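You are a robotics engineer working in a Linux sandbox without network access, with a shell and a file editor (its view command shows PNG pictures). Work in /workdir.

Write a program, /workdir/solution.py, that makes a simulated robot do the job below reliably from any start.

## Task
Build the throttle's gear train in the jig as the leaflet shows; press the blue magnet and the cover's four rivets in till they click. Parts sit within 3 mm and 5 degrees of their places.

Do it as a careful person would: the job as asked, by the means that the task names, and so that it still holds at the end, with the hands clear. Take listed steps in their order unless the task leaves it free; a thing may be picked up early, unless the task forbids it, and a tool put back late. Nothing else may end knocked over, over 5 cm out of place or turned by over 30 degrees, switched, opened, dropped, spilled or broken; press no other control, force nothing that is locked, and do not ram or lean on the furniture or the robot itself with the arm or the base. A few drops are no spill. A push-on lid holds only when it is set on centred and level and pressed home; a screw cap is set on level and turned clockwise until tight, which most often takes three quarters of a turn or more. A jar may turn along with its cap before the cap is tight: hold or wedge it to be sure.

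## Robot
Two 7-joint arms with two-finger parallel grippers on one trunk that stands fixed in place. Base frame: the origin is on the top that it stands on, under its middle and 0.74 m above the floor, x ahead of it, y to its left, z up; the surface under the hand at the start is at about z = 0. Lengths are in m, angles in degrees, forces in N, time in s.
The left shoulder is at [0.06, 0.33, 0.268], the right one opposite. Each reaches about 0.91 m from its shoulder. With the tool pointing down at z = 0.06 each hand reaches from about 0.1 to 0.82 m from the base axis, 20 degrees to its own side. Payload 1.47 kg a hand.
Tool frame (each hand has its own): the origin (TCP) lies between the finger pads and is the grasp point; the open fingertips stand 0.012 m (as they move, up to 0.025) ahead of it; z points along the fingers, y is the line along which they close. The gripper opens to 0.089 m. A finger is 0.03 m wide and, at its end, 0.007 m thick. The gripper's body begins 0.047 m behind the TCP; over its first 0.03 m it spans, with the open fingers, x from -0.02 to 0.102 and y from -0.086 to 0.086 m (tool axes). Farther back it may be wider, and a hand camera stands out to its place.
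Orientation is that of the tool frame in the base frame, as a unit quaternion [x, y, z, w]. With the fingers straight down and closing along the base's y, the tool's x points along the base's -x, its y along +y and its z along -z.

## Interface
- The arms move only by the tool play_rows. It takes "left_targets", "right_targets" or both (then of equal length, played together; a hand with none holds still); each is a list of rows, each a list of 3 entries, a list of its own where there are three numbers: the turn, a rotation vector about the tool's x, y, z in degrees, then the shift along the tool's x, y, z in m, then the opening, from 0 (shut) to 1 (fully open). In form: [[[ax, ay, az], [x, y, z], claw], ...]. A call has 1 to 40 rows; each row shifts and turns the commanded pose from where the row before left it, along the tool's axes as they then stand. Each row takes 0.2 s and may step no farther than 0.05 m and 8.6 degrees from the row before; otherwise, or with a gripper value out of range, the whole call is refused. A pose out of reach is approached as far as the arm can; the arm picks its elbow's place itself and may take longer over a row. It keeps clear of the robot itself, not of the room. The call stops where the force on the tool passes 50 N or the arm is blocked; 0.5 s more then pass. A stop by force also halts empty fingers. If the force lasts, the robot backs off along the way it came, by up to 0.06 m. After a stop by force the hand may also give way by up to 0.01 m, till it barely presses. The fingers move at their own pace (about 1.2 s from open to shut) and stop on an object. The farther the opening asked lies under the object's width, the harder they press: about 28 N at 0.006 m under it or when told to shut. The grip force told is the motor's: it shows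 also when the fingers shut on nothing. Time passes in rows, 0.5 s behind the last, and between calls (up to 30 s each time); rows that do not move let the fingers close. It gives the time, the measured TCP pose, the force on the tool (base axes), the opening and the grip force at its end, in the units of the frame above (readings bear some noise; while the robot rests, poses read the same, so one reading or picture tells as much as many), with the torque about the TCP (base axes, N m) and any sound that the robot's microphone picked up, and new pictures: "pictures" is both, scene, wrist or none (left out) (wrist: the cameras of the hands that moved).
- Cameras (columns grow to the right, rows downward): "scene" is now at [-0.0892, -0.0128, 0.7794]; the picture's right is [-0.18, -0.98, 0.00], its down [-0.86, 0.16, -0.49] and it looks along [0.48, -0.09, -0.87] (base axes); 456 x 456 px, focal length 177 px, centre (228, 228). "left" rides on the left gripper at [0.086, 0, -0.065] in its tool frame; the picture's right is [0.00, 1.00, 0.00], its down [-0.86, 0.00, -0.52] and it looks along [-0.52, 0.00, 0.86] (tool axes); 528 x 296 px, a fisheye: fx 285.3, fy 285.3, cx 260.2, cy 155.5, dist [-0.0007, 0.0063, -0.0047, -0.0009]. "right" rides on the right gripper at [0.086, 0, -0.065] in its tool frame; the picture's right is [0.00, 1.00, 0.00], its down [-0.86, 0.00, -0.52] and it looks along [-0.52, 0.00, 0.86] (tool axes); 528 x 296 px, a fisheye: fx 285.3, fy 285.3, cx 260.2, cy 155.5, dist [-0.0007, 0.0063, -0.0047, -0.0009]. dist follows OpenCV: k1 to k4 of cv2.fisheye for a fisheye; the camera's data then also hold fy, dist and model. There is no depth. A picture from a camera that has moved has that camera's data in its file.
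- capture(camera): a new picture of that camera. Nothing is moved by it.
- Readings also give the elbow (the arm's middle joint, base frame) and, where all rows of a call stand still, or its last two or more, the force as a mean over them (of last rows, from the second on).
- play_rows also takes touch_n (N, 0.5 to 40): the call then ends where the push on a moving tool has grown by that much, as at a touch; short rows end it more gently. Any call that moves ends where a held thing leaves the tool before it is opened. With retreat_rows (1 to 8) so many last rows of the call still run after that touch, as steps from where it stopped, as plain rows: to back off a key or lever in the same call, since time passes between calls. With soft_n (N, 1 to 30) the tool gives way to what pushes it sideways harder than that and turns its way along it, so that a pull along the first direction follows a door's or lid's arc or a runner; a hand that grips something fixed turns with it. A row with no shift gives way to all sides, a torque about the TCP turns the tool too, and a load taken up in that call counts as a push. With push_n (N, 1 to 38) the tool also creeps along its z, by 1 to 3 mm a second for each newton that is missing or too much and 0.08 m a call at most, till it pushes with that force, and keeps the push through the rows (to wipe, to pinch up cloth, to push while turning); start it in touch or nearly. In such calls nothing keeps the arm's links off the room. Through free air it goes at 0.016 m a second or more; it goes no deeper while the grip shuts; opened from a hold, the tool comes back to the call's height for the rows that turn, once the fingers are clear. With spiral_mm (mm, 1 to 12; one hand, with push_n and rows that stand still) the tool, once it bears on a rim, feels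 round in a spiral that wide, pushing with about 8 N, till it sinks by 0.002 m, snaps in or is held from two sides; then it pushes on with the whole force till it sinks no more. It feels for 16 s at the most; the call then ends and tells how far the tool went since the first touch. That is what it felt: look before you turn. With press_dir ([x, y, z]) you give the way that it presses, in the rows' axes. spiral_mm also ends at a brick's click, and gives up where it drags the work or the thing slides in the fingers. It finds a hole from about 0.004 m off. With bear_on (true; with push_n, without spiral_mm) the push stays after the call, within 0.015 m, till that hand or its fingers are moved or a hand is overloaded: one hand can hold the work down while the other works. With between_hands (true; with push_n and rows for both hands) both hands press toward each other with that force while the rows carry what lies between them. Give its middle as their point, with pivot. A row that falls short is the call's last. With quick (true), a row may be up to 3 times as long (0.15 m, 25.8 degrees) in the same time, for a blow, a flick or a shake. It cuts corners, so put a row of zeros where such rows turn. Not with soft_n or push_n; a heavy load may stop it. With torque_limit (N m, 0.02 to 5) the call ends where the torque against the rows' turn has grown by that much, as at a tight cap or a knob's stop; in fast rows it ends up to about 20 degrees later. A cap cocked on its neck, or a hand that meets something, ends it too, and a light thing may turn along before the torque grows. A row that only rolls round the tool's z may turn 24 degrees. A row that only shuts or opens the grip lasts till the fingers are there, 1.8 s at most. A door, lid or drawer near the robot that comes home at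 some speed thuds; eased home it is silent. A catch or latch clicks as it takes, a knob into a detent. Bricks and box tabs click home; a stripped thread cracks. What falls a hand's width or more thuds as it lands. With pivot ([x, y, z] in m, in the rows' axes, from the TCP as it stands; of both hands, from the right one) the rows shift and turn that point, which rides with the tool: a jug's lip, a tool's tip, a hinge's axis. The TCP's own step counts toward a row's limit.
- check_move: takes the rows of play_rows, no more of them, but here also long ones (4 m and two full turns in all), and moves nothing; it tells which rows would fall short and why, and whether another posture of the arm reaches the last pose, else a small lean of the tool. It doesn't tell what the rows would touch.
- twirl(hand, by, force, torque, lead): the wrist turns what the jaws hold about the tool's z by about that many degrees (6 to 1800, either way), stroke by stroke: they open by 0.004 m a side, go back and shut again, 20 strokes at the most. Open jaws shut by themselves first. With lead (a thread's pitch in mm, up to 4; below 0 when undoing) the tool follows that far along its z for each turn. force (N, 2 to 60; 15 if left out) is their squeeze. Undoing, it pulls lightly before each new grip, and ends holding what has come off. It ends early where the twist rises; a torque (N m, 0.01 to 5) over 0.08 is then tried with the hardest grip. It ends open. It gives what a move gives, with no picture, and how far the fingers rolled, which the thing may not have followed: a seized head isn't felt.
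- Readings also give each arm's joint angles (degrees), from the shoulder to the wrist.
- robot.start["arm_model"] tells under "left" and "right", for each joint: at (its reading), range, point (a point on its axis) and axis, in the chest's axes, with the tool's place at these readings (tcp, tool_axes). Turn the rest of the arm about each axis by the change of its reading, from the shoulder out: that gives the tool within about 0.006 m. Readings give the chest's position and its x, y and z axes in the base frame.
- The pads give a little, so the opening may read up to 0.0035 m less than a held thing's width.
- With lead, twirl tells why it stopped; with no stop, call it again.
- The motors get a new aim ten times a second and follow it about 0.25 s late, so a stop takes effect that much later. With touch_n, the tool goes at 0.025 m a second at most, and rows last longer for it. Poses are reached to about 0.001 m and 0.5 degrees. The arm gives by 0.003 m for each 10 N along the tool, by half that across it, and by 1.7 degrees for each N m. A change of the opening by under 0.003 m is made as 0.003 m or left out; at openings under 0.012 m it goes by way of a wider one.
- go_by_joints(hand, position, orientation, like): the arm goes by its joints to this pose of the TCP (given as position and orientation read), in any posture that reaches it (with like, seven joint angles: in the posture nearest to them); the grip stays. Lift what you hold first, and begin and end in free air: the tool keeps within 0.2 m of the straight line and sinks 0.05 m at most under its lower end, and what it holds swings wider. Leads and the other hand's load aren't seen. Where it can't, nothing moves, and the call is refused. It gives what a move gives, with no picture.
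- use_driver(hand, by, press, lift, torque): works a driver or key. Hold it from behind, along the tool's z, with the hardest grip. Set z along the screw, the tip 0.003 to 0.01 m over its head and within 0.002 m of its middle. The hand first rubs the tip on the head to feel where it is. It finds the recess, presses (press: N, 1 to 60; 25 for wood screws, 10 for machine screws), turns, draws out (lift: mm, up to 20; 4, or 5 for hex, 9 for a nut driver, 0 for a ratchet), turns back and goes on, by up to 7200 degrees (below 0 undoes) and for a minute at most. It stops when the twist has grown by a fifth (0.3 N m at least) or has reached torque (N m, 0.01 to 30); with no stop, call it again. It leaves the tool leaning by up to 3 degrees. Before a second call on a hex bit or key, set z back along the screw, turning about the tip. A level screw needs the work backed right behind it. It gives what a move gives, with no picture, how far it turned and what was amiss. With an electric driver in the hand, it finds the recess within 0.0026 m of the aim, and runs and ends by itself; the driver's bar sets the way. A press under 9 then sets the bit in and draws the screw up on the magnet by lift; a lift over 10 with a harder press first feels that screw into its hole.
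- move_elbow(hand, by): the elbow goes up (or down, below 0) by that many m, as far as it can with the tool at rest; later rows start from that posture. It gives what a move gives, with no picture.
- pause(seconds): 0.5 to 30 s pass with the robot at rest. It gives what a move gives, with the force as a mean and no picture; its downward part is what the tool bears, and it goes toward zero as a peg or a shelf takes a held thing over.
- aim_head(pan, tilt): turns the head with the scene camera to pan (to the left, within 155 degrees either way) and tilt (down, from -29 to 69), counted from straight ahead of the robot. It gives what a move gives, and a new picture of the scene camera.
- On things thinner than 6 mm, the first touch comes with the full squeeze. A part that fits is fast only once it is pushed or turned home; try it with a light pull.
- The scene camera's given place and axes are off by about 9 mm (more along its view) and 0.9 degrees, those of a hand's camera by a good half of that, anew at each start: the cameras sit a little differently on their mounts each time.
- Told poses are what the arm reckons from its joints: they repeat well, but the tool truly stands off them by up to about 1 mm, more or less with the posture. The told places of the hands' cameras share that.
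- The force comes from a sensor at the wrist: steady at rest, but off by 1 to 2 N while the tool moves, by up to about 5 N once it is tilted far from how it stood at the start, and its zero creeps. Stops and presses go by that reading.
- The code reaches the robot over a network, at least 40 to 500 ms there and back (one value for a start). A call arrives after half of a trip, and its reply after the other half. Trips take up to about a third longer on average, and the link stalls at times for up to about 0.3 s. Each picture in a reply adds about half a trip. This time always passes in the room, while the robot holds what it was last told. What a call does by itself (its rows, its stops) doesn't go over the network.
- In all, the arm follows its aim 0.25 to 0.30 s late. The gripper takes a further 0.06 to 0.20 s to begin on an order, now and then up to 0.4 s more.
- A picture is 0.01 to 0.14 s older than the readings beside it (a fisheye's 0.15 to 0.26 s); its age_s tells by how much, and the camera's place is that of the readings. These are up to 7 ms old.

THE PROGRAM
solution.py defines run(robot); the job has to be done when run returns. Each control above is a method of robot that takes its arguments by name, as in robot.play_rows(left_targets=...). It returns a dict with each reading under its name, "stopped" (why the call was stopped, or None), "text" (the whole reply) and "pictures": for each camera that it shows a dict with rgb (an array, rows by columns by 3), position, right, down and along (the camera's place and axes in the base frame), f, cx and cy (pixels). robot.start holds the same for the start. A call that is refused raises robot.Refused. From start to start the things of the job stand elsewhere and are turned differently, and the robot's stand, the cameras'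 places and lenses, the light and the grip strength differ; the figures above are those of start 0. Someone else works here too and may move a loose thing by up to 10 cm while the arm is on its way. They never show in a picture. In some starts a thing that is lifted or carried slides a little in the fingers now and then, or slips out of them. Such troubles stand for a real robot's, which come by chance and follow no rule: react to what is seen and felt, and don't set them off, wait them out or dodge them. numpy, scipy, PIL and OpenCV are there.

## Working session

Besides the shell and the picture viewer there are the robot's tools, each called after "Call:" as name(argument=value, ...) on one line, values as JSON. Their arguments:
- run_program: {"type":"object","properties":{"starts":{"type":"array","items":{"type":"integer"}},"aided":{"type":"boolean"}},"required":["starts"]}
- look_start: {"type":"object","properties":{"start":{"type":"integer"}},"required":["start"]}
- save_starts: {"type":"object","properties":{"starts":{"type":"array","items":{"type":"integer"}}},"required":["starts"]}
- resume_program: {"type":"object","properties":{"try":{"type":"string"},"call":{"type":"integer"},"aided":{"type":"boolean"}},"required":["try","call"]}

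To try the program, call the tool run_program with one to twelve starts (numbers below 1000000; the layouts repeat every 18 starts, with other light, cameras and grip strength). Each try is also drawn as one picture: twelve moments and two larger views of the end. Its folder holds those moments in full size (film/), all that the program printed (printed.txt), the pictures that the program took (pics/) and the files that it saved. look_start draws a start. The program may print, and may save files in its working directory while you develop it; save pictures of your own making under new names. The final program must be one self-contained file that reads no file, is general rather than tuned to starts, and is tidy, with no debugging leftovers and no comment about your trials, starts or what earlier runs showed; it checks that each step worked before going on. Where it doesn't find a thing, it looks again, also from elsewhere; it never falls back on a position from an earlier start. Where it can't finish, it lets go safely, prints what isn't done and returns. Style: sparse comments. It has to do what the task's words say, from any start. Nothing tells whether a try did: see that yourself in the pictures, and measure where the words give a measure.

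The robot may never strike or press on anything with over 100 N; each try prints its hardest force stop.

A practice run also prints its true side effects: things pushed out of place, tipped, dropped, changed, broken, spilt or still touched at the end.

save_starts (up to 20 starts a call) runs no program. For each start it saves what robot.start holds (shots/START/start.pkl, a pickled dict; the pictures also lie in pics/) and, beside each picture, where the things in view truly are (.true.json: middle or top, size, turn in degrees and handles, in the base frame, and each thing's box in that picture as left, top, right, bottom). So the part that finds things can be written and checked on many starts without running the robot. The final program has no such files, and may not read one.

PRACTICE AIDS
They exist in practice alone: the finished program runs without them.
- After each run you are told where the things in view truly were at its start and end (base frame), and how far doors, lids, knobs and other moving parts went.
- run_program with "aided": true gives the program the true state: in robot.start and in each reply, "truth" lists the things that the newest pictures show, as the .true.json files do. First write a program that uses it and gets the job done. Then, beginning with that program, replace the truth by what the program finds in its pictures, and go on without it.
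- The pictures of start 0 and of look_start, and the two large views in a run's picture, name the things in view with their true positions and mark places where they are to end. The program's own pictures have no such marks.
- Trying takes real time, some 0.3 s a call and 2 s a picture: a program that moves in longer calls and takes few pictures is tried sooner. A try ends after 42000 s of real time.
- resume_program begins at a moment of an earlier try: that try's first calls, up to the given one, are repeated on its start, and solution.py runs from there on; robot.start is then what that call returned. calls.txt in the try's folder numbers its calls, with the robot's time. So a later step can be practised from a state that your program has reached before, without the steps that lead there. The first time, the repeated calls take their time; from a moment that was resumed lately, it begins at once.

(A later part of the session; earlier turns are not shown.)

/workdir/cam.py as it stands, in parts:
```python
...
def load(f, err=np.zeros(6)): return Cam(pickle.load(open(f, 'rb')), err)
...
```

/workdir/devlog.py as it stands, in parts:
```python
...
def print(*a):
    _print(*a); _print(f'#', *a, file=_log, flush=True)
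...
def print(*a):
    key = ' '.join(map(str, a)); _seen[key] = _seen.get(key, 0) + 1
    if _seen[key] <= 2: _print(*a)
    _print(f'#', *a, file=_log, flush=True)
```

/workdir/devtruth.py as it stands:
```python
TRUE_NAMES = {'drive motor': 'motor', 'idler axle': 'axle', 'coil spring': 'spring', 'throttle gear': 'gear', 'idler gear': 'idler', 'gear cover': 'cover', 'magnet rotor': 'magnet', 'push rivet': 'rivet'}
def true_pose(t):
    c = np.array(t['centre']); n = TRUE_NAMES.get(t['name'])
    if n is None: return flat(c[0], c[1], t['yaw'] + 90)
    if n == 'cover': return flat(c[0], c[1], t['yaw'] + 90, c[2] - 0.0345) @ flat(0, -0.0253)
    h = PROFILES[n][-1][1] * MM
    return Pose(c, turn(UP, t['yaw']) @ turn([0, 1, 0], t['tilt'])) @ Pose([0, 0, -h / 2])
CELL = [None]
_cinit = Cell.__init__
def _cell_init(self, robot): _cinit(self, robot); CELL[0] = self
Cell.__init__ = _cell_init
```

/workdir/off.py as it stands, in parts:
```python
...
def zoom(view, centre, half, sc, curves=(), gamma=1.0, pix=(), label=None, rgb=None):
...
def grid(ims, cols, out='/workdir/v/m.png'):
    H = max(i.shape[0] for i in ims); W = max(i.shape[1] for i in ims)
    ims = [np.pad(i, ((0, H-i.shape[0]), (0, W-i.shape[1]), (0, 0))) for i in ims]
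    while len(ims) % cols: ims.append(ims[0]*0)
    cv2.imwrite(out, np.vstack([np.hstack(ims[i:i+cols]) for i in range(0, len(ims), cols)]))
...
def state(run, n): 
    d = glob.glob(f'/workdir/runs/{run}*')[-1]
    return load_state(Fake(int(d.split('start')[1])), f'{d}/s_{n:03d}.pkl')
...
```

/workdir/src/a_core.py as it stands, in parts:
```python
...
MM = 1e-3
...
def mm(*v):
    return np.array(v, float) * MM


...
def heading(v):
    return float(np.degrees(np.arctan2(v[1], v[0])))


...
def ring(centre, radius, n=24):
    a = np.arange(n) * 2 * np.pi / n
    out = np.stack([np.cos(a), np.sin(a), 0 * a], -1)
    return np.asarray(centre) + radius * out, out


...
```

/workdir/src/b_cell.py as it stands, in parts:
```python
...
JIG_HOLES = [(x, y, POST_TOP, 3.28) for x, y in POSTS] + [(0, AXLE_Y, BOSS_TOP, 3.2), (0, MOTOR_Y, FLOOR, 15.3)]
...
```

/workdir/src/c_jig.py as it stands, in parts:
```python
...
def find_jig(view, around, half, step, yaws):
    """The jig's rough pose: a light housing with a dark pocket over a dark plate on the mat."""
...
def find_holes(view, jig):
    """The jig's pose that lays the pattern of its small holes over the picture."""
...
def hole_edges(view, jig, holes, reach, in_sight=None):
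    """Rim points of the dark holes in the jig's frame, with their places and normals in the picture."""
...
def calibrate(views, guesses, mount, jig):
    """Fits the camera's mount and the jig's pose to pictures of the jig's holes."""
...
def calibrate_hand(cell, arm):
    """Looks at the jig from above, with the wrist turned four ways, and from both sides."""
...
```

```bash
cd /workdir && python3 sm.py 047 | grep -v "level\|relay\|aslant\|is built"
```

```text
== 047_start1072
87 # racked 0.51 -0.42 err [-2.7  0.8 -0. ] tilt 0/0 yaw 0/-45.0
152 # hover gear 0.92 1.0 [-3.76 -0.32  0.  ] err [-3.9 -1.5  0. ] tilt 0/0 yaw -1/-136.0 False
156 # gripped v_156_see_gripped gear 0.76 0.95 [-22.  -0.  22.] TRUE [ 0.5  0.2 -0.5] tilt 0/0
160 # held v_160_insert gear 0.49 0.86 [-4.2  0.  -4.2] 0.13 TRUE [ 0.7 -0.5 -0.6] tilt 0/0
301 # in TRUE [-3.3  0.2  0.1] tilt 12/2
304 # rivet: the rivet is not to be seen in its place
322 # rivet: a move was refused: it found no way there; nothing moved
426 # rivet: the rivet is not between the fingers
516 # hover rivet 0.98 1.0 [-2.73 -0.01  0.  ] err [-2.8  0.9 -0. ] tilt 90/90 yaw -150/-60.0 True
525 # held v_525_insert rivet 0.94 0.73 [ 1.5 -0.   2.5] 0.26 TRUE [ 1.1 -0.   1.9] tilt 1/0
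   end 545
== 047_start1073
104 # gripped v_104_see_gripped axle 0.57 0.02 [-2.9  0.   0. ] TRUE [-0.9 -0.4  0. ] tilt 0/0
161 # gripped v_161_see_gripped gear 0.66 0.9 [-19.7  -0.   19.7] TRUE [-0.9  0.5  0.9] tilt 0/0
166 # held v_166_insert gear 0.56 0.86 [-3.7  0.  -3.7] 0.13 TRUE [-1.1  0.6  0.5] tilt 0/0
196 # held v_196_insert magnet 0.95 0.63 [-0.   0.  -0.7] 0.71 TRUE [-2.4 -0.2 -0.5] tilt 0/0
226 # gripped v_226_see_gripped idler 0.82 0.85 [-8.7 -0.   5. ] TRUE [-0.3 -0.3 -0.4] tilt 0/0
394 # rivet: a move was refused: it found no way there; nothing moved
458 # held v_458_lay rivet 0.9 0.65 [0.2 0.  0.9] 0.5 TRUE [ 2.3 -0.4 -0.5] tilt 90/90
   end 502
== 047_start1074
162 # gripped v_162_see_gripped gear 0.92 0.94 [-4.2  0.   2.5] TRUE [ 1.8 -0.2 -1.1] tilt 0/0
235 # gripped v_235_see_gripped idler 0.89 0.77 [-6.2  0.   3.6] TRUE [-0.7 -0.4 -0.2] tilt 0/0
357 # gripped v_357_see_gripped rivet 0.89 0.29 [ 2.7 -0.  -1.6] TRUE [-0.1  0.8  0.1] tilt 90/90
   end 518
== 047_start1075
64 # inspect motor 0.59 err [-2.6  3.5 -0. ] tilt 0/0 yaw 12/16.0
67 # hover motor 0.79 1.0 [3.92 0.12 0.  ] err [ 1.4  3.6 -0. ] tilt 0/0 yaw 11/16.0 True
71 # gripped v_071_see_gripped motor 0.52 0.92 [-8.8  0.   0. ] TRUE [ 0.8 -0.2 -0. ] tilt 0/0
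75 # held v_075_insert motor 0.56 0.9 [-0.   0.  -3.1] 0.75 TRUE [ 0.9  0.2 -0.3] tilt 0/0
94 # racked 0.47 -0.41 err [ 2.6  1.  -0. ] tilt 0/0 yaw 0/-90.0
98 # gripped v_098_see_gripped axle 0.65 0.0 [-46.   -0.   -0.1] TRUE [1.  0.9 0. ] tilt 1/0
102 # held v_102_insert axle 0.2 0.01 [ 0.   0.  10.7] 0.72 TRUE [ 0.4  0.4 -0.6] tilt 0/0
110 # in TRUE [ 2.   0.4 -1.5] tilt 10/0
119 # axle: the axle is not in its place
121 # racked 0.44 -1.47 err [ 28.6 318.5 -52. ] tilt 0/90 yaw 0/-16.0
123 # shoved magnet 0.73 [-9. -9.  0.] err [-10.   -9.6  -0.5] tilt 0/0 yaw -11/-86.0
123 # shoved rivet 0.96 [-8. -0.  0.] err [-10.8  -2.5  -0. ] tilt 90/90 yaw 51/-128.0
128 # inspect axle 0.82 err [-87.4  60.  -78. ] tilt 90/90 yaw 90/-16.0
133 # inspect axle 0.39 err [ 87.7 116.3 -78. ] tilt 90/90 yaw -9/-16.0
135 # racked 0.64 -1.71 err [ 28.6 316.2 -52. ] tilt 0/90 yaw 0/-16.0
137 # shoved cover 0.98 [ 3. 13.  0.] err [ 3.5 16.4 -0.5] tilt 0/0 yaw 112/20.0
137 # shoved spring 0.75 [-7.  8.  0.] err [-11.1   7.1   0. ] tilt 0/0 yaw -0/-76.0
137 # shoved rivet 0.87 [7. 5. 0.] err [-3.8  2.7 -0. ] tilt 90/90 yaw 51/-128.0
141 # inspect axle 0.59 err [ 54.3 -75.1 -78. ] tilt 90/90 yaw -101/-16.0
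147 # inspect axle 0.79 err [116.3  19.6 -78. ] tilt 90/90 yaw 99/-16.0
147 # axle: the axle could not be measured
152 # inspect axle 0.8 err [ 14.1  83.  -78. ] tilt 90/90 yaw 179/-16.0
157 # inspect axle 0.84 err [ 57.2  15.9 -66. ] tilt 90/90 yaw -89/-16.0
157 # shoved rivet 0.88 [ -1. -12.   0.] err [-4.5 -9.  -0. ] tilt 90/90 yaw 51/-128.0
161 # inspect axle 0.83 err [ 27.3  81.4 -70.2] tilt 92/90 yaw 178/-16.0
166 # inspect axle 0.87 err [ 57.3   3.  -78. ] tilt 90/90 yaw -90/-16.0
166 # shoved idler 0.85 [-9. 14.  0.] err [-14.2  15.7  -6.5] tilt 0/0 yaw -17/122.0
166 # axle: the axle could not be measured
172 # inspect axle 0.81 err [ 32.2  79.5 -66.3] tilt 95/90 yaw 177/-16.0
177 # inspect axle 0.64 err [ 59.1  24.3 -66. ] tilt 90/90 yaw 89/-16.0
182 # inspect axle 0.8 err [-136.3    0.9  -78. ] tilt 90/90 yaw -95/-16.0
188 # inspect axle 0.5 err [-216.3  192.9  -78. ] tilt 90/90 yaw 145/-16.0
188 # axle: the axle could not be measured
192 # racked 0.07 -0.0 err [ 28.6 315.  -52. ] tilt 0/90 yaw 0/-16.0
194 # shoved magnet 0.93 [ 5. 10. -0.] err [-4.7  0.5 -0.5] tilt 0/0 yaw -11/-86.0
200 # inspect axle 0.55 err [ 76.7  85.1 -78. ] tilt 90/90 yaw 154/-16.0
203 # racked 0.5 -1.65 err [ 29.1 314.5 -52. ] tilt 0/90 yaw 0/-16.0
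210 # inspect axle 0.46 err [-77.1  -3.2 -58. ] tilt 0/90 yaw 0/-16.0
212 # racked 0.13 0.36 err [ 48.6 307.  -52. ] tilt 0/90 yaw 0/-16.0
215 # racked 0.17 0.17 err [ 53.1 307.  -52. ] tilt 0/90 yaw 0/-16.0
220 # axle: the axle is not between the fingers
224 # racked 0.15 0.3 err [ 48.6 315.2 -52. ] tilt 0/90 yaw 0/-16.0
227 # racked 0.18 0.16 err [ 52.6 320.2 -52. ] tilt 0/90 yaw 0/-16.0
230 # axle: the axle is not between the fingers
234 # racked 0.13 0.27 err [ 48.3 310.2 -52. ] tilt 0/90 yaw 0/-16.0
237 # racked 0.15 0.1 err [ 52.8 312.  -52. ] tilt 0/90 yaw 0/-16.0
242 # axle: the axle is not between the fingers
246 # racked 0.14 0.24 err [ 48.8 299.7 -52. ] tilt 0/90 yaw 0/-16.0
249 # racked 0.11 0.53 err [ 50.3 294.7 -52. ] tilt 0/90 yaw 0/-16.0
249 # axle: the axle is no longer in its holder
251 # racked 0.08 0.53 err [ 50.6 315.2 -52. ] tilt 0/90 yaw 0/-16.0
255 # shoved idler 0.96 [  6. -15.   0.] err [-8.2  0.5 -6.5] tilt 0/0 yaw -17/122.0
259 # inspect axle 0.0 err [-212.4  132.8  -78. ] tilt 90/90 yaw -167/-16.0
261 # racked 0.18 -0.55 err [ 28.6 320.2 -52. ] tilt 0/90 yaw 0/-16.0
267 # racked 0.26 -1.3 at [397.1 345.2  29. ] tilt 0
267 # axle: the axle is no longer in its holder
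269 # racked 0.22 0.55 at [401.6 340.7  29. ] tilt 0
271 # racked 0.75 -1.58 at [398.6 342.7  29. ] tilt 0
271 # axle: the axle is no longer in its holder
273 # racked 0.23 -0.72 at [401.6 343.2  29. ] tilt 0
278 # racked 0.27 0.14 err [ 26.6 318.  -52. ] tilt 0/90 yaw 0/-16.0
283 # axle: the axle is not between the fingers
287 # racked 0.08 -0.0 at [401.6 345.2  29. ] tilt 0
289 # shoved idler 0.95 [  1. -17.   0.] err [ -7.  -16.6  -6.5] tilt 0/0 yaw -17/122.0
293 # inspect axle 0.66 at [117.6 148.4   3. ] tilt 90
293 # shoved idler 0.92 [15. 23.  0.] err [ 8.1  6.8 -6.5] tilt 0/0 yaw -17/122.0
297 # inspect axle 0.48 at [-13.6 342.1   3. ] tilt 90
300 # racked 0.1 0.48 err [ 49.8 312.5 -52. ] tilt 0/90 yaw 0/-16.0
302 # the spring is no longer where it was
304 # shoved spring 0.82 [ -4. -16.   0.] err [-4.3 -6.3  0. ] tilt 0/0 yaw -6/-82.0
304 # shoved rivet 0.76 [ 9.  1. -0.] err [ 5.  -7.7 -0. ] tilt 90/90 yaw 51/-128.0
311 # shoved idler 0.96 [-19.   9.   0.] err [-11.3  15.4  -6.5] tilt 0/0 yaw -17/122.0
311 # shoved magnet 0.94 [ 7. -7.  0.] err [ 2.7 -6.  -0.5] tilt 0/0 yaw -11/-86.0
311 # shoved spring 0.81 [-10.   8.   0.] err [-14.2   1.5   0. ] tilt 0/0 yaw -6/-82.0
311 # shoved rivet 0.79 [-4.  7.  0.] err [ 0.6 -0.9 -0. ] tilt 90/90 yaw 51/-128.0
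316 # inspect axle 0.65 err [ 39.9  80.7 -78. ] tilt 90/90 yaw -6/-16.0
316 # axle: no grip was found for the axle
321 # inspect axle 0.85 err [ 58.8  31.5 -78. ] tilt 90/90 yaw 90/-16.0
325 # inspect axle 0.0 err [ 56.6  17.6 -78. ] tilt 90/90 yaw 87/-16.0
327 # racked 0.09 0.48 err [ 49.6 311.2 -52. ] tilt 0/90 yaw 0/-16.0
329 # shoved cover 0.95 [ -1. -24.  -0.] err [ 2.4 -7.1 -0.5] tilt 0/0 yaw 112/20.0
334 # inspect axle 0.0 at [280.  -26.7  23. ] tilt 0
337 # racked 0.07 0.02 at [401.6 344.7  29. ] tilt 0
339 # shoved cover 0.98 [-2. 22.  0.] err [ 0.2 14.9 -0.5] tilt 0/0 yaw 112/20.0
339 # shoved magnet 0.79 [-8.  8.  0.] err [-5.3  2.4 -0.5] tilt 0/0 yaw -11/-86.0
343 # inspect axle 0.0 at [139.2 260.2   3. ] tilt 90
343 # axle: the axle could not be measured
345 # racked 0.09 0.45 err [ 49.6 309.5 -52. ] tilt 0/90 yaw 0/-16.0
348 # shoved spring 0.83 [17.  9.  0.] err [ 2.8 10.4  0. ] tilt 0/0 yaw -6/-82.0
355 # inspect axle 0.32 at [24.6 41.3  3. ] tilt 90
358 # racked 0.23 -0.66 at [401.6 348.5  29. ] tilt 0
362 # racked 0.26 0.12 at [406.6 347.5  29. ] tilt 0
365 # axle: the axle is not between the fingers
369 # racked 0.09 0.04 at [401.6 344.7  29. ] tilt 0
371 # shoved idler 0.78 [  4. -22.   0.] err [-7.2 -6.9 -6.5] tilt 0/0 yaw -17/122.0
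375 # inspect axle 0.67 at [375.  331.6   3. ] tilt 90
375 # shoved idler 0.9 [ 1. 16.  0.] err [-6.6  9.3 -6.5] tilt 0/0 yaw -17/122.0
379 # inspect axle 0.57 at [397.5 378.9   3. ] tilt 90
379 # shoved idler 0.94 [  6. -15.   0.] err [-0.3 -5.6 -6.5] tilt 0/0 yaw -17/122.0
383 # inspect axle 0.71 at [378.2 335.6  18. ] tilt 90
387 # inspect axle 0.68 at [285.  222.3   3. ] tilt 90
387 # axle: the axle could not be measured
391 # inspect axle 0.59 at [293.7 266.   15.5] tilt 102
391 # shoved idler 0.91 [-6. 13. -0.] err [-6.1  7.3 -6.5] tilt 0/0 yaw -17/122.0
395 # inspect axle 0.69 at [375.4 350.8   3. ] tilt 90
395 # shoved idler 0.93 [13. -6.  0.] err [ 7.   1.2 -6.5] tilt 0/0 yaw -17/122.0
399 # inspect axle 0.53 at [379.7 349.8   3. ] tilt 90
401 # racked 0.58 -1.59 at [401.8 346.7  29. ] tilt 0
403 # shoved idler 0.96 [-15.  -8.   0.] err [-7.7 -7.2 -6.5] tilt 0/0 yaw -17/122.0
405 # shoved idler 0.97 [9. 8. 0.] err [ 1.4  1.1 -6.5] tilt 0/0 yaw -17/122.0
409 # inspect axle 0.32 err [ 58.7  38.9 -78. ] tilt 90/90 yaw -93/-16.0
409 # axle: the axle could not be measured
411 # racked 0.04 0.15 at [422.1 341.2  29. ] tilt 0
413 # shoved cover 0.94 [  4. -31.   0.] err [  4.4 -15.7  -0.5] tilt 0/0 yaw 112/20.0
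413 # shoved idler 0.97 [-17.  -8.   0.] err [-15.8  -7.1  -6.5] tilt 0/0 yaw -17/122.0
419 # inspect axle 0.06 at [ 358.9 -359.4    3. ] tilt 90
423 # racked 0.1 0.49 err [ 49.8 310.5 -52. ] tilt 0/90 yaw 0/-16.0
426 # shoved rivet 0.82 [-7.  8. -0.] err [-8.8  7.2 -0. ] tilt 90/90 yaw -70/110.0
426 # shoved rivet 0.94 [-9. -2.  0.] err [-10.2  -2.4  -0. ] tilt 90/90 yaw 145/-31.0
426 # shoved rivet 0.94 [-9. -2.  0.] err [-10.4  -2.3  -0. ] tilt 90/90 yaw 148/-31.0
430 # inspect axle 0.51 at [ 304.9 -263.7    3. ] tilt 90
433 # racked 0.3 -1.32 at [401.6 348.7  29. ] tilt 0
435 # shoved cover 0.97 [-14.  29.   0.] err [-9.6 13.3 -0.5] tilt 0/0 yaw 112/20.0
439 # inspect axle 0.74 at [ 238.1 -237.1    3. ] tilt 90
443 # inspect axle 0.87 at [ 270.8 -105.7    3. ] tilt 90
443 # axle: the axle could not be measured
449 # inspect axle 0.49 at [238.4 106.3  23. ] tilt 0
452 # racked 0.22 0.46 at [401.6 343.5  29. ] tilt 0
455 # racked 0.56 -1.7 at [396.8 343.   29. ] tilt 0
455 # axle: the axle is no longer in its holder
457 # racked 0.05 0.16 at [421.3 348.2  29. ] tilt 0
465 # inspect axle 0.67 at [394.3 377.5   3. ] tilt 90
465 # shoved idler 0.92 [15.  1.  0.] err [-0.7 -6.4 -6.5] tilt 0/0 yaw -17/122.0
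469 # inspect axle 0.6 at [275.2 211.4   3. ] tilt 90
473 # inspect axle 0.61 at [317.5 287.8   3. ] tilt 90
473 # shoved idler 0.9 [-3. 20.  0.] err [-3.5 13.3 -6.5] tilt 0/0 yaw -17/122.0
477 # inspect axle 0.36 at [311.9 226.3   3. ] tilt 90
477 # axle: the axle could not be measured
479 # racked 0.06 0.09 at [401.6 344.2  29. ] tilt 0
481 # shoved idler 0.96 [ -3. -19.   0.] err [-6.2 -5.7 -6.5] tilt 0/0 yaw -17/122.0
481 # shoved rivet 0.82 [  2. -12.  -0.] err [  2.1 -12.7  -0. ] tilt 90/90 yaw 51/-128.0
486 # inspect axle 0.5 at [ 301.6 -203.7    8.3] tilt 86
489 # racked 0.19 0.18 at [401.6 351.   29. ] tilt 0
493 # racked 0.15 0.03 at [402.1 346.   29. ] tilt 0
497 # axle: the axle is not between the fingers
497 # Stopped, as the axle could not be fitted. Not fitted: axle, spring, gear, magnet, idler, cover, rivet, rivet, rivet, rivet.
   end 501
== 047_start1076
291 # held v_291_lay rivet 0.97 0.79 [-0.5 -0.  -1.8] 0.55 TRUE [-0.2 -0.3 -3.1] tilt 91/90
   end 448
== 047_start1077
263 # held v_263_insert cover 0.97 0.4 [-0.   0.  -2.4] 0.79 TRUE [-1.8  0.5 -0.4] tilt 0/0
357 # held v_357_lay rivet 0.95 0.69 [-1.7 -0.   3. ] 0.93 TRUE [0.9 1.  0.6] tilt 90/90
   end 494
```

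```bash
cd /workdir && sed -n '/^72 /,/^120 /p' runs/047_start1075/log.txt | cut -c1-230 | grep -v "look<" | sed 's/ c[0-9]* r[0-9]*//' | head -80; python3 - <<'E'
import pickle,glob,numpy as np
np.set_printoptions(suppress=True,precision=1,linewidth=200)
for d in sorted(glob.glob('/workdir/runs/04[47]_*')):
    f=sorted(glob.glob(d+'/s_*.pkl'))[0]; s=pickle.load(open(f,'rb'))
    print(d[-13:],*[(h[0],np.r_[a['mount'][:3]*1e3,np.degrees(a['mount'][3:])],a['jig'][1][:2]*1e3) for h,a in s['arms'].items()])
E
```

```text
72 t167.5 l line<lift<take<fetch 9 {'touch_n': 10} p [468.6, 276.7, 110.3] F [0.5, 0.6, -1.1] w 29.1 g 27.6  
73 t170.5 l swing_to<follow<travel<carry   p [361.9, 55.5, 211.0] F [0.3, 0.2, -1.1] w 29.1 g 27.1 J[ 42 -11   0 131   0  59 -52] 
74 t172.4 l swing_to<follow<travel<carry   p [362.2, 55.0, 157.0] F [0.4, 0.7, -0.8] w 29.1 g 27.1 J[ 42  -6   0 136   0  50 -52] 
# jig 44 [-0.07  1.44 -0.07  1.15] 0.64
# held v_075_insert motor 0.56 0.9 [-0.   0.  -3.1] 0.75 TRUE [ 0.9  0.2 -0.3] tilt 0/0
76 t173.9 l line<settle<insert<fit_part 1  p [361.0, 56.5, 154.4] F [0.4, 0.7, -0.8] w 29.1 g 27.5  
77 t175.3 l line<insert<fit_part<run 3 {'touch_n': 4} p [360.4, 56.4, 146.5] F [0.7, 0.0, -1.0] w 29.1 g 27.3  
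78 t177.2 l line<insert<fit_part<run 25 {'touch_n': 4} p [360.5, 57.2, 141.9] F [0.3, 0.2, -1.2] w 29.1 g 27.0  stopped in row 6 (left hand): TOUCH
# down motor [-0.1  0.8 32.7]
79 t181.8 l insert<fit_part<run<<module> 3 {'push_n': 8, 'spiral_mm': 5, 'press_dir': [0.0, 0.0, 1.0]} p [360.3, 58.8, 108.9] F [0.7, 0.3, 0.6] w 29.1 g 27.3  the left tool went since the first touch: [-0.0006, 0.0021, -0
# spiral motor [-0.5  2.5 -0.3]
# in TRUE [-0.2  0.3 -0.4] tilt 2/0
81 t183.4 l grip<let_go<insert<fit_part 1  p [360.2, 58.8, 108.8] F [0.6, 0.1, 0.2] w 34.4 g 0.1  
82 t186.0 l line<lift<insert<fit_part 9 {'touch_n': 10} p [360.5, 58.4, 154.2] F [0.4, 0.3, -0.2] w 34.4 g 0.0  
# seated motor 0.6 0.83 [([-0.4, 64.3, 74.0], 0, -48.0)]
84 t188.3 l grip<press<fit_part<run 1  p [360.3, 58.4, 153.8] F [0.5, 0.3, -0.2] w 0.0 g 20.2  
85 t189.3 l swing_to<follow<travel<press   p [361.2, 56.1, 172.0] F [0.4, 0.3, 0.0] w 0.0 g 19.6 J[ 41  -8   1 135   0  52 -51] 
86 t191.1 l line<press<fit_part<run 5 {'touch_n': 4} p [360.8, 56.4, 150.0] F [0.3, 0.1, 0.4] w 0.0 g 20.0  
87 t195.2 l line<press<fit_part<run 16 {'touch_n': 4} p [361.0, 56.5, 130.3] F [0.3, 0.2, 0.4] w 0.0 g 19.7  stopped in row 16 (left hand): TOUCH
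# press touch motor [ 0.4  0.  -0. ]
# press end [ 0.4  0.  -0. ] [0.  0.1 0. ] 0
88 t197.1 l line<press<fit_part<run 5  p [360.2, 56.6, 171.4] F [0.4, 0.0, 0.2] w 0.0 g 20.5  
# pressed [([-0.4, 64.3, 74.0], 0, -48.0)]
# STATE 89 axle
90 t200.5 l swing_to<follow<travel<look_at   p [413.1, 338.7, 101.0] F [0.6, -0.3, 0.4] w 0.0 g 20.3 J[  0 -10  -1 151   0  39 -91] 
# racked 0.51 -0.42 err [ 1.6  0.7 -0. ] tilt 0/0 yaw 0/-90.0
# plan left (6, 0) 0.4 [ 0.  0. 49.] 18 [0. 0. 1.]
92 t204.2 l grip<take<fetch<fit_part 1  p [413.1, 338.9, 100.9] F [0.3, 0.0, 0.4] w 17.9 g 0.1  
93 t205.3 l swing_to<follow<travel<take   p [401.9, 345.4, 99.8] F [0.2, 0.0, 0.4] w 17.9 g 0.1 J[ -1 -12  -2 153   0  39 -92] 
# racked 0.47 -0.41 err [ 2.6  1.  -0. ] tilt 0/0 yaw 0/-90.0
95 t206.7 l line<settle<take<fetch 1  p [402.7, 346.6, 90.4] F [0.2, 0.6, 0.2] w 17.9 g 0.1  
96 t209.2 l line<take<fetch<fit_part 9 {'touch_n': 6} p [402.8, 346.1, 54.9] F [0.8, 0.1, 0.7] w 17.9 g 0.1  
97 t210.8 l grip<take<fetch<fit_part 1  p [401.0, 346.1, 54.4] F [-2.2, 0.2, 1.3] w 6.1 g 27.2  
# gripped v_098_see_gripped axle 0.65 0.0 [-46.   -0.   -0.1] TRUE [1.  0.9 0. ] tilt 1/0
99 t213.8 l line<lift<take<fetch 9 {'touch_n': 10} p [402.6, 345.9, 100.0] F [0.5, 0.2, 0.0] w 6.1 g 26.7  
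100 t216.3 l swing_to<follow<travel<carry   p [360.3, 55.7, 171.2] F [0.3, 0.4, 0.1] w 6.1 g 27.1 J[ 39  -8   4 135   1  52 -51] 
101 t217.4 l swing_to<follow<travel<carry   p [359.4, 28.4, 147.8] F [0.1, 0.0, -0.2] w 6.1 g 27.0 J[ 40  -2   5 134   0  48 -50] 
# jig 21 [ 0.26 -1.37 -2.03 -0.43] 0.42
# held v_102_insert axle 0.2 0.01 [ 0.   0.  10.7] 0.72 TRUE [ 0.4  0.4 -0.6] tilt 0/0
103 t218.8 l line<settle<insert<fit_part 1  p [359.3, 27.9, 143.7] F [0.3, 0.2, 0.3] w 6.1 g 26.7  
104 t219.8 l line<settle<insert<fit_part 1  p [360.6, 27.8, 142.8] F [0.4, 0.1, 0.2] w 6.1 g 26.5  
105 t220.8 l line<settle<insert<fit_part 1  p [359.2, 26.8, 143.8] F [0.5, 0.4, 0.1] w 6.1 g 26.9  
106 t221.8 l line<settle<insert<fit_part 1  p [360.6, 28.0, 143.6] F [0.2, 0.1, -0.1] w 6.1 g 27.0  
107 t224.4 l line<insert<fit_part<run 21 {'touch_n': 4} p [360.6, 27.7, 134.2] F [0.0, 0.5, 1.0] w 6.1 g 27.3  stopped in row 9 (left hand): TOUCH
# down axle [ 0.7  0.1 15.8]
108 t229.0 l insert<fit_part<run<<module> 3 {'push_n': 8, 'spiral_mm': 5, 'press_dir': [-0.0, 0.0, 1.0]} p [361.3, 25.4, 126.1] F [0.1, -0.4, 1.1] w 6.1 g 26.7  the left tool went since the first touch: [-0.0004, -0.0015,
# spiral axle [ 1.6 -2.6  7.7]
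109 t246.4 l insert<fit_part<run<<module> 3 {'push_n': 8, 'spiral_mm': 5, 'press_dir': [-0.01, 0.0, 1.0]} p [362.5, 20.1, 124.9] F [2.1, 3.3, 8.4] w 6.1 g 27.0  the left tool went since the first touch: [0.0006, -0.0048, 
# spiral axle [ 3.6 -7.5  6.5]
# in TRUE [ 2.   0.4 -1.5] tilt 10/0
111 t248.3 l grip<let_go<insert<fit_part 1  p [362.4, 20.1, 124.8] F [0.5, 0.3, 0.4] w 12.8 g 0.1  
112 t251.1 l line<lift<insert<fit_part 10 {'touch_n': 10} p [358.6, 20.3, 165.0] F [0.4, 0.4, 0.0] w 12.8 g 0.1  
# seated axle 0.33 0.12 [([13.9, 35.9, 81.0], 90, -16.0)]
114 t252.9 l grip<press<fit_part<run 1  p [358.6, 20.3, 164.7] F [0.4, 0.4, 0.2] w 0.0 g 23.2  
115 t254.1 l swing_to<follow<travel<press   p [360.0, 27.6, 182.0] F [0.2, 0.3, 0.2] w 0.0 g 22.6 J[ 38  -5   7 130   1  55 -48] 
116 t255.8 l line<press<fit_part<run 5 {'touch_n': 4} p [359.9, 27.7, 158.9] F [0.4, 0.2, 0.7] w 0.0 g 22.8  
117 t259.8 l line<press<fit_part<run 16 {'touch_n': 4} p [359.6, 27.6, 135.4] F [0.3, 0.3, 0.6] w 0.0 g 22.8  
# press touch axle [-0.3 -0.  -5. ]
# press end [-0.3 -0.  -5. ] [-0.1  0.1 -0.1] 0
118 t261.6 l line<press<fit_part<run 5  p [360.1, 28.0, 181.4] F [0.2, -0.1, 0.3] w 0.0 g 22.5  
# pressed [([13.9, 35.9, 81.0], 90, -16.0)]
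# axle: the axle is not in its place
# STATE 119 axle
120 t264.9 l swing_to<follow<travel<look_at   p [413.3, 338.2, 100.7] F [-0.1, 0.5, 0.3] w 0.0 g 22.3 J[ -1 -10  -1 151   0  39 -62] 
044_start1060 ('l', array([-4.8,  0.7,  0.7,  0.2,  0.1, -0.6]), array([359.9,  -1.9])) ('r', array([ 0.2,  2.5,  3.6, -0.3,  0.2,  0.4]), array([359.7,  -2.7]))
044_start1061 ('l', array([ 2.8,  5.9,  2.1,  0.2,  0.1, -0.3]), array([260.3,  99. ])) ('r', array([ 3. ,  0.9,  8.7, -0.4,  0.1,  0.2]), array([259.6,  97.5]))
044_start1062 ('l', array([ 2.2,  1.1, -7. ,  0.4,  0.3, -0.3]), array([360.3, -50.6])) ('r', array([ 1.9, -0.5,  9.8, -0.3,  0.3,  0.3]), array([359.7, -53.5]))
044_start1063 ('l', array([-0.7,  1.7, -3.8,  0.2,  0.3, -0.6]), array([ 309.4, -101.3])) ('r', array([ 3. ,  2. , -0.6, -0.2,  0.2,  0.3]), array([ 309.6, -102.6]))
044_start1064 ('l', array([-0.2, -4. , -0.8,  0.2, -0.1, -0. ]), array([309.5,  -1.8])) ('r', array([-5.5,  0.5, -5. ,  0.1,  0.1, -0.4]), array([309.3,  -3. ]))
044_start1065 ('l', array([ 2.2,  1.8,  2.8,  0.4,  0. , -0.5]), array([310.8,  45.6])) ('r', array([-3.6,  1.8,  3.6,  0.2,  0.2, -0. ]), array([310.7,  46.8]))
047_start1072 ('l', array([ 3.9, -2.3,  3.7,  0.3, -0.2,  0.3]), array([ 361.4, -137.4])) ('r', array([ 0.3, -1.2,  7.9,  0.2,  0.2, -0.2]), array([ 362.6, -136.2]))
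047_start1073 ('l', array([ 4.4,  0.8,  0.9, -0.2,  0.1,  0. ]), array([261.4,  98.2])) ('r', array([-3.8, -1.1, -5.8, -0.5, -0.1, -0.4]), array([259.9,  97.5]))
047_start1074 ('l', array([ 3. , -0.8,  1.1, -0.2,  0.4,  0.6]), array([260.7, -53.3])) ('r', array([ 2.1, -1.3, -6.7, -0.2,  0.2,  0. ]), array([259.6, -52.8]))
047_start1075 ('l', array([-8.4, -9.4,  1.8, -1.7,  2.8, -2.3]), array([356.4,  -6.8])) ('r', array([ 3.5,  1.1,  1.3, -0.1,  0.2, -0.6]), array([358.8,  -3.7]))
047_start1076 ('l', array([ 5.1,  3.6,  3.9,  0. , -0.1,  0.1]), array([ 360.1, -151.9])) ('r', array([ 1.6,  0.6, -5.5,  0.8, -0.2,  0.3]), array([ 358.8, -153.4]))
047_start1077 ('l', array([-1. , -7.2, -1.9, -0.3,  0.3, -0.1]), array([360.3,  97.4])) ('r', array([-4. ,  1.2,  7.4,  0.2, -0.2,  0.4]), array([358.8,  97. ]))
```

```bash
cd /workdir && cat > t65.py <<'E'
from off import *
run=sys.argv[1]; hand=sys.argv[2]
s0=sorted(glob.glob(f'runs/{run}/s_*.pkl'))[0]; cell=state(run,int(s0[-7:-4]))
mount=np.zeros(6)
views=[load(f,mount) for f in sorted(glob.glob(f'runs/{run}/v_*calibrate_hand.pkl'))]; views=[v for v in views if v.hand==hand]
true=cell.arms['right' if hand=='left' else 'left'].jig
_,jig=find_jig(views[0],true,0.05,0.002,range(-10,11,2)); print('rough',np.round((jig.p-true.p)/MM,1),heading(jig.R[:,0]))
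ims=[];gs=[]
for k,v in enumerate(views):
    score,guess=find_holes(v,jig); gs.append(guess)
    print(v.name,round(score,2),np.round((guess.p-true.p)/MM,1),round(heading(guess.R[:,0]),1),len(hole_edges(v,guess,JIG_HOLES,2.5)[0]))
    ims.append(zoom(v,true@mm(0,31,90),110 if k else 70,1.6 if k else 2.5,curves=[guess@ring(mm(x,y,z),r*MM,16)[0] for x,y,z,r in JIG_HOLES],label=v.name))
    if k==0:
        jig,g,miss=calibrate([v],[guess],mount,jig); gs=g; print('first',np.round(mount[:3]/MM,1),np.round(np.degrees(mount[3:]),1),np.round((jig.p-true.p)/MM,1),miss)
jig,g,miss=calibrate(views,gs,mount,jig); print('all',np.round(mount[:3]/MM,1),np.round(np.degrees(mount[3:]),1),np.round((jig.p-true.p)/MM,1),miss)
grid(ims,4)
E
python3 t65.py 047_start1075 left
```

```text
rough [6. 4. 0.] -1.960741403951757
v_003_calibrate_hand 1.34 [ 6.   3.3 10. ] 0.0 168
first [-0.  -0.  10.4] [-0.1 -0.2 -0. ] [6.7 3.2 0. ] 0.20623785900214753
v_005_calibrate_hand 1.24 [ 6.  -2.4  0. ] -0.1 167
v_007_calibrate_hand 1.43 [4.6 6.8 0. ] -0.1 164
v_009_calibrate_hand 1.53 [-5.2  4.   0. ] -0.1 168
v_011_calibrate_hand 1.3 [-2.4 -4.4  0. ] -0.1 168
v_013_calibrate_hand 1.36 [-5.2  3.3  0. ] -0.1 166
v_015_calibrate_hand 1.26 [-2.4  2.6  5. ] -0.1 166
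all [ 2.3 -5.1 10. ] [-0.2  0.2 -0. ] [0.7 1.  0. ] 0.2965705054324789
```

View /workdir/v/m.png

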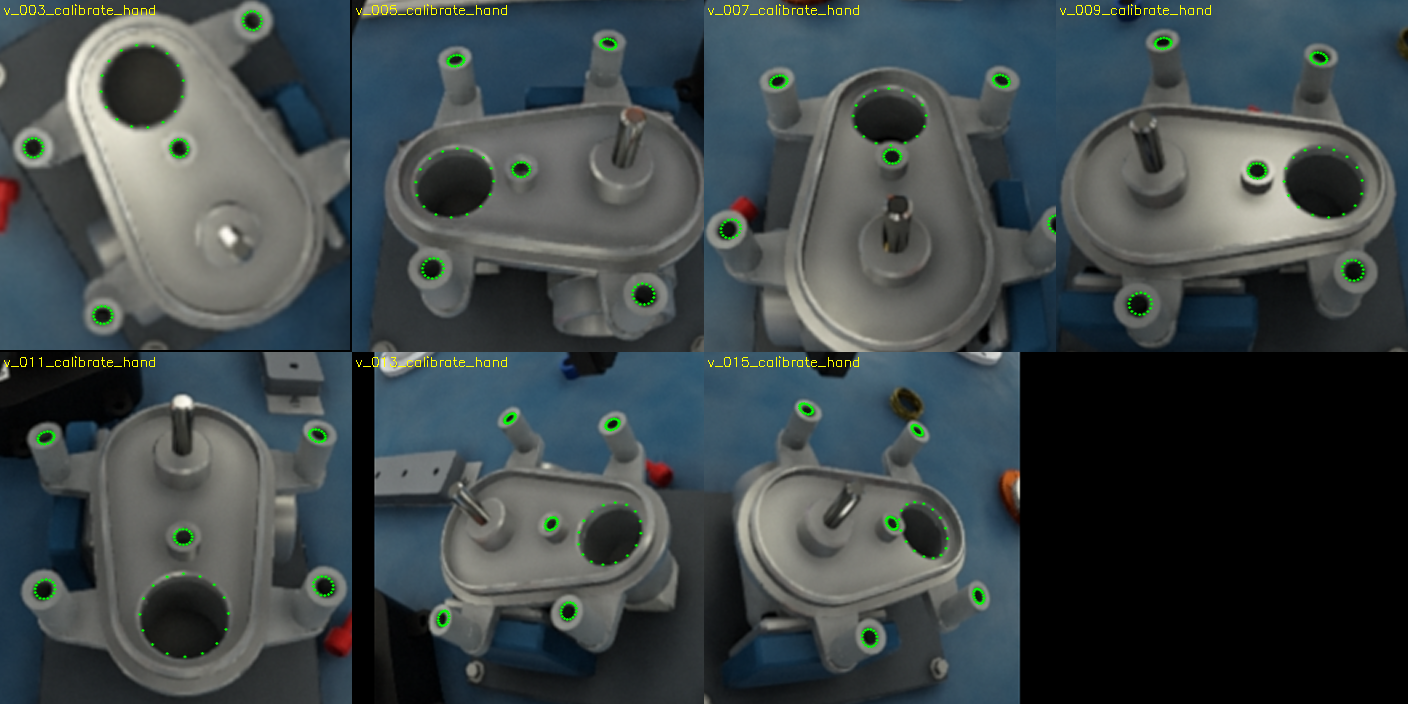

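```bash
cd /workdir && sed -n '1,28p' runs/047_start1075/log.txt | cut -c1-200 | sed 's/ c[0-9]* r[0-9]*//'; python3 - <<'E'
import pickle,glob,numpy as np
np.set_printoptions(suppress=True,precision=2,linewidth=200)
for f in sorted(glob.glob('/workdir/runs/047_start1075/v_0[0-5]*.pkl')):
    d=pickle.load(open(f,'rb'))
    if d['hand']=='left': print(f[-28:],np.r_[d['mount'][:3]*1e3,np.degrees(d['mount'][3:])])
E
```

```text
1 t4.1 r swing_to<follow<park<travel   p [195.2, -563.7, 347.9] F [0.1, 0.0, 0.1] w 88.8 g 0.0 J[-58 -41  -1 132  -1  88   1] 
2 t6.0 l swing_to<follow<travel<look_at   p [375.5, 90.2, 249.2] F [-0.1, -0.4, -0.2] w 88.8 g 0.1 J[  21  -12    0  130   32   71 -112] 
3 t6.0 l look<look<look_at<calibrate_hand   p [375.5, 90.2, 249.2] F [-0.1, -0.4, -0.2] w 88.8 g None  taken
4 t9.1 l swing_to<follow<travel<calibrate_hand   p [357.9, 24.7, 170.2] F [0.3, 0.2, 0.3] w 88.8 g 0.0 J[  43   -4    3  131    0   53 -136] 
5 t9.1 l look<look<calibrate_hand<prepare   p [357.9, 24.7, 170.2] F [0.3, 0.2, 0.3] w 88.8 g None  taken
6 t13.4 l swing_to<follow<travel<calibrate_hand   p [357.6, 24.8, 170.0] F [0.2, 0.2, -0.1] w 88.8 g 0.0 J[ 38  -4   7 132   0  53 -45] 
7 t13.4 l look<look<calibrate_hand<prepare   p [357.6, 24.8, 170.0] F [0.2, 0.2, -0.1] w 88.8 g None  taken
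8 t17.4 l swing_to<follow<travel<calibrate_hand   p [358.1, 25.0, 169.9] F [0.4, 0.2, -0.1] w 88.8 g 0.0 J[ 44  -4   1 132   0  52  45] 
9 t17.4 l look<look<calibrate_hand<prepare   p [358.1, 25.0, 169.9] F [0.4, 0.2, -0.1] w 88.8 g None  taken
10 t21.5 l swing_to<follow<travel<calibrate_hand   p [357.8, 25.1, 170.5] F [0.0, 0.1, 0.0] w 88.8 g 0.1 J[ 40  -4   6 132   0  53 134] 
11 t21.5 l look<look<calibrate_hand<prepare   p [357.8, 25.1, 170.5] F [0.0, 0.1, 0.0] w 88.8 g None  taken
12 t25.7 l swing_to<follow<travel<calibrate_hand   p [359.1, 145.2, 189.6] F [0.0, 0.4, 0.2] w 88.8 g 0.1 J[ 31 -20   0 144   0  56  31] 
13 t25.7 l look<look<calibrate_hand<prepare   p [359.1, 145.2, 189.6] F [0.0, 0.4, 0.2] w 88.8 g None  taken
14 t29.4 l swing_to<follow<travel<calibrate_hand   p [355.9, -94.3, 189.7] F [0.3, 0.0, 0.0] w 88.8 g 0.0 J[ 53  11   2 110   0  59  55] 
15 t29.4 l look<look<calibrate_hand<prepare   p [355.9, -94.3, 189.7] F [0.3, 0.0, 0.0] w 88.8 g None  taken
16 t34.6 l grip<feel_level<calibrate_hand<prepare 1  p [355.8, -95.5, 189.6] F [0.3, 0.1, -0.1] w 0.0 g 22.6  
17 t36.7 l swing_to<follow<travel<feel_level   p [404.1, 46.7, 167.3] F [-0.1, 0.0, -0.1] w 0.0 g 23.0 J[ 43   0  -4 128   0  52  40] 
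18 t38.7 l line<settle<feel_level<calibrate_hand 2  p [404.8, 47.6, 137.1] F [0.2, 0.3, 0.0] w 0.0 g 23.0  
19 t39.6 l line<settle<feel_level<calibrate_hand 1  p [403.6, 47.5, 137.1] F [0.1, 0.3, 0.2] w 0.0 g 23.0  
20 t42.8 l line<feel_level<calibrate_hand<prepare 15 {'touch_n': 4} p [403.6, 47.4, 124.1] F [0.2, -0.4, 0.4] w 0.0 g 22.5  stopped in row 12 (left hand): TOUCH
21 t44.6 l line<feel_level<calibrate_hand<prepare 5  p [404.4, 47.7, 172.7] F [0.2, 0.1, -0.1] w 0.0 g 22.4  
22 t46.8 l grip<feel_level<calibrate_hand<prepare 1  p [404.5, 47.4, 172.3] F [0.1, 0.4, 0.0] w 88.8 g 0.0  
# level left -0.1 True
23 t50.7 l swing_to<follow<park<travel   p [425.2, 395.1, 275.3] F [0.6, 0.3, 0.3] w 88.8 g 0.1 J[ -8 -21  -2 130   0  71  20] 
24 t52.6 l swing_to<follow<park<travel   p [194.6, 563.2, 348.2] F [0.3, 0.5, -0.1] w 88.8 g 0.1 J[-58 -40  -1 132  -1  89   1] 
25 t54.6 r swing_to<follow<travel<look_at   p [421.5, -340.5, 300.3] F [-0.3, 0.1, 0.1] w 88.8 g 0.0 J[-10 -30  -1 136  17  67 -37] 
26 t56.5 r swing_to<follow<travel<look_at   p [359.1, -15.8, 250.2] F [0.1, 0.2, 0.1] w 88.8 g 0.0 J[ 37 -20   0 141  36  45 -75] 
27 t56.5 r look<look<look_at<calibrate_hand   p [359.1, -15.8, 250.2] F [0.1, 0.2, 0.1] w 88.8 g None  taken
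075/v_003_calibrate_hand.pkl [0. 0. 0. 0. 0. 0.]
075/v_005_calibrate_hand.pkl [ 0.02  0.03 -7.7  -0.   -0.1  -0.  ]
075/v_007_calibrate_hand.pkl [ 0.02  0.03 -7.7  -0.   -0.1  -0.  ]
075/v_009_calibrate_hand.pkl [ 0.02  0.03 -7.7  -0.   -0.1  -0.  ]
075/v_011_calibrate_hand.pkl [ 0.02  0.03 -7.7  -0.   -0.1  -0.  ]
075/v_013_calibrate_hand.pkl [ 0.02  0.03 -7.7  -0.   -0.1  -0.  ]
075/v_015_calibrate_hand.pkl [ 0.02  0.03 -7.7  -0.   -0.1  -0.  ]
```

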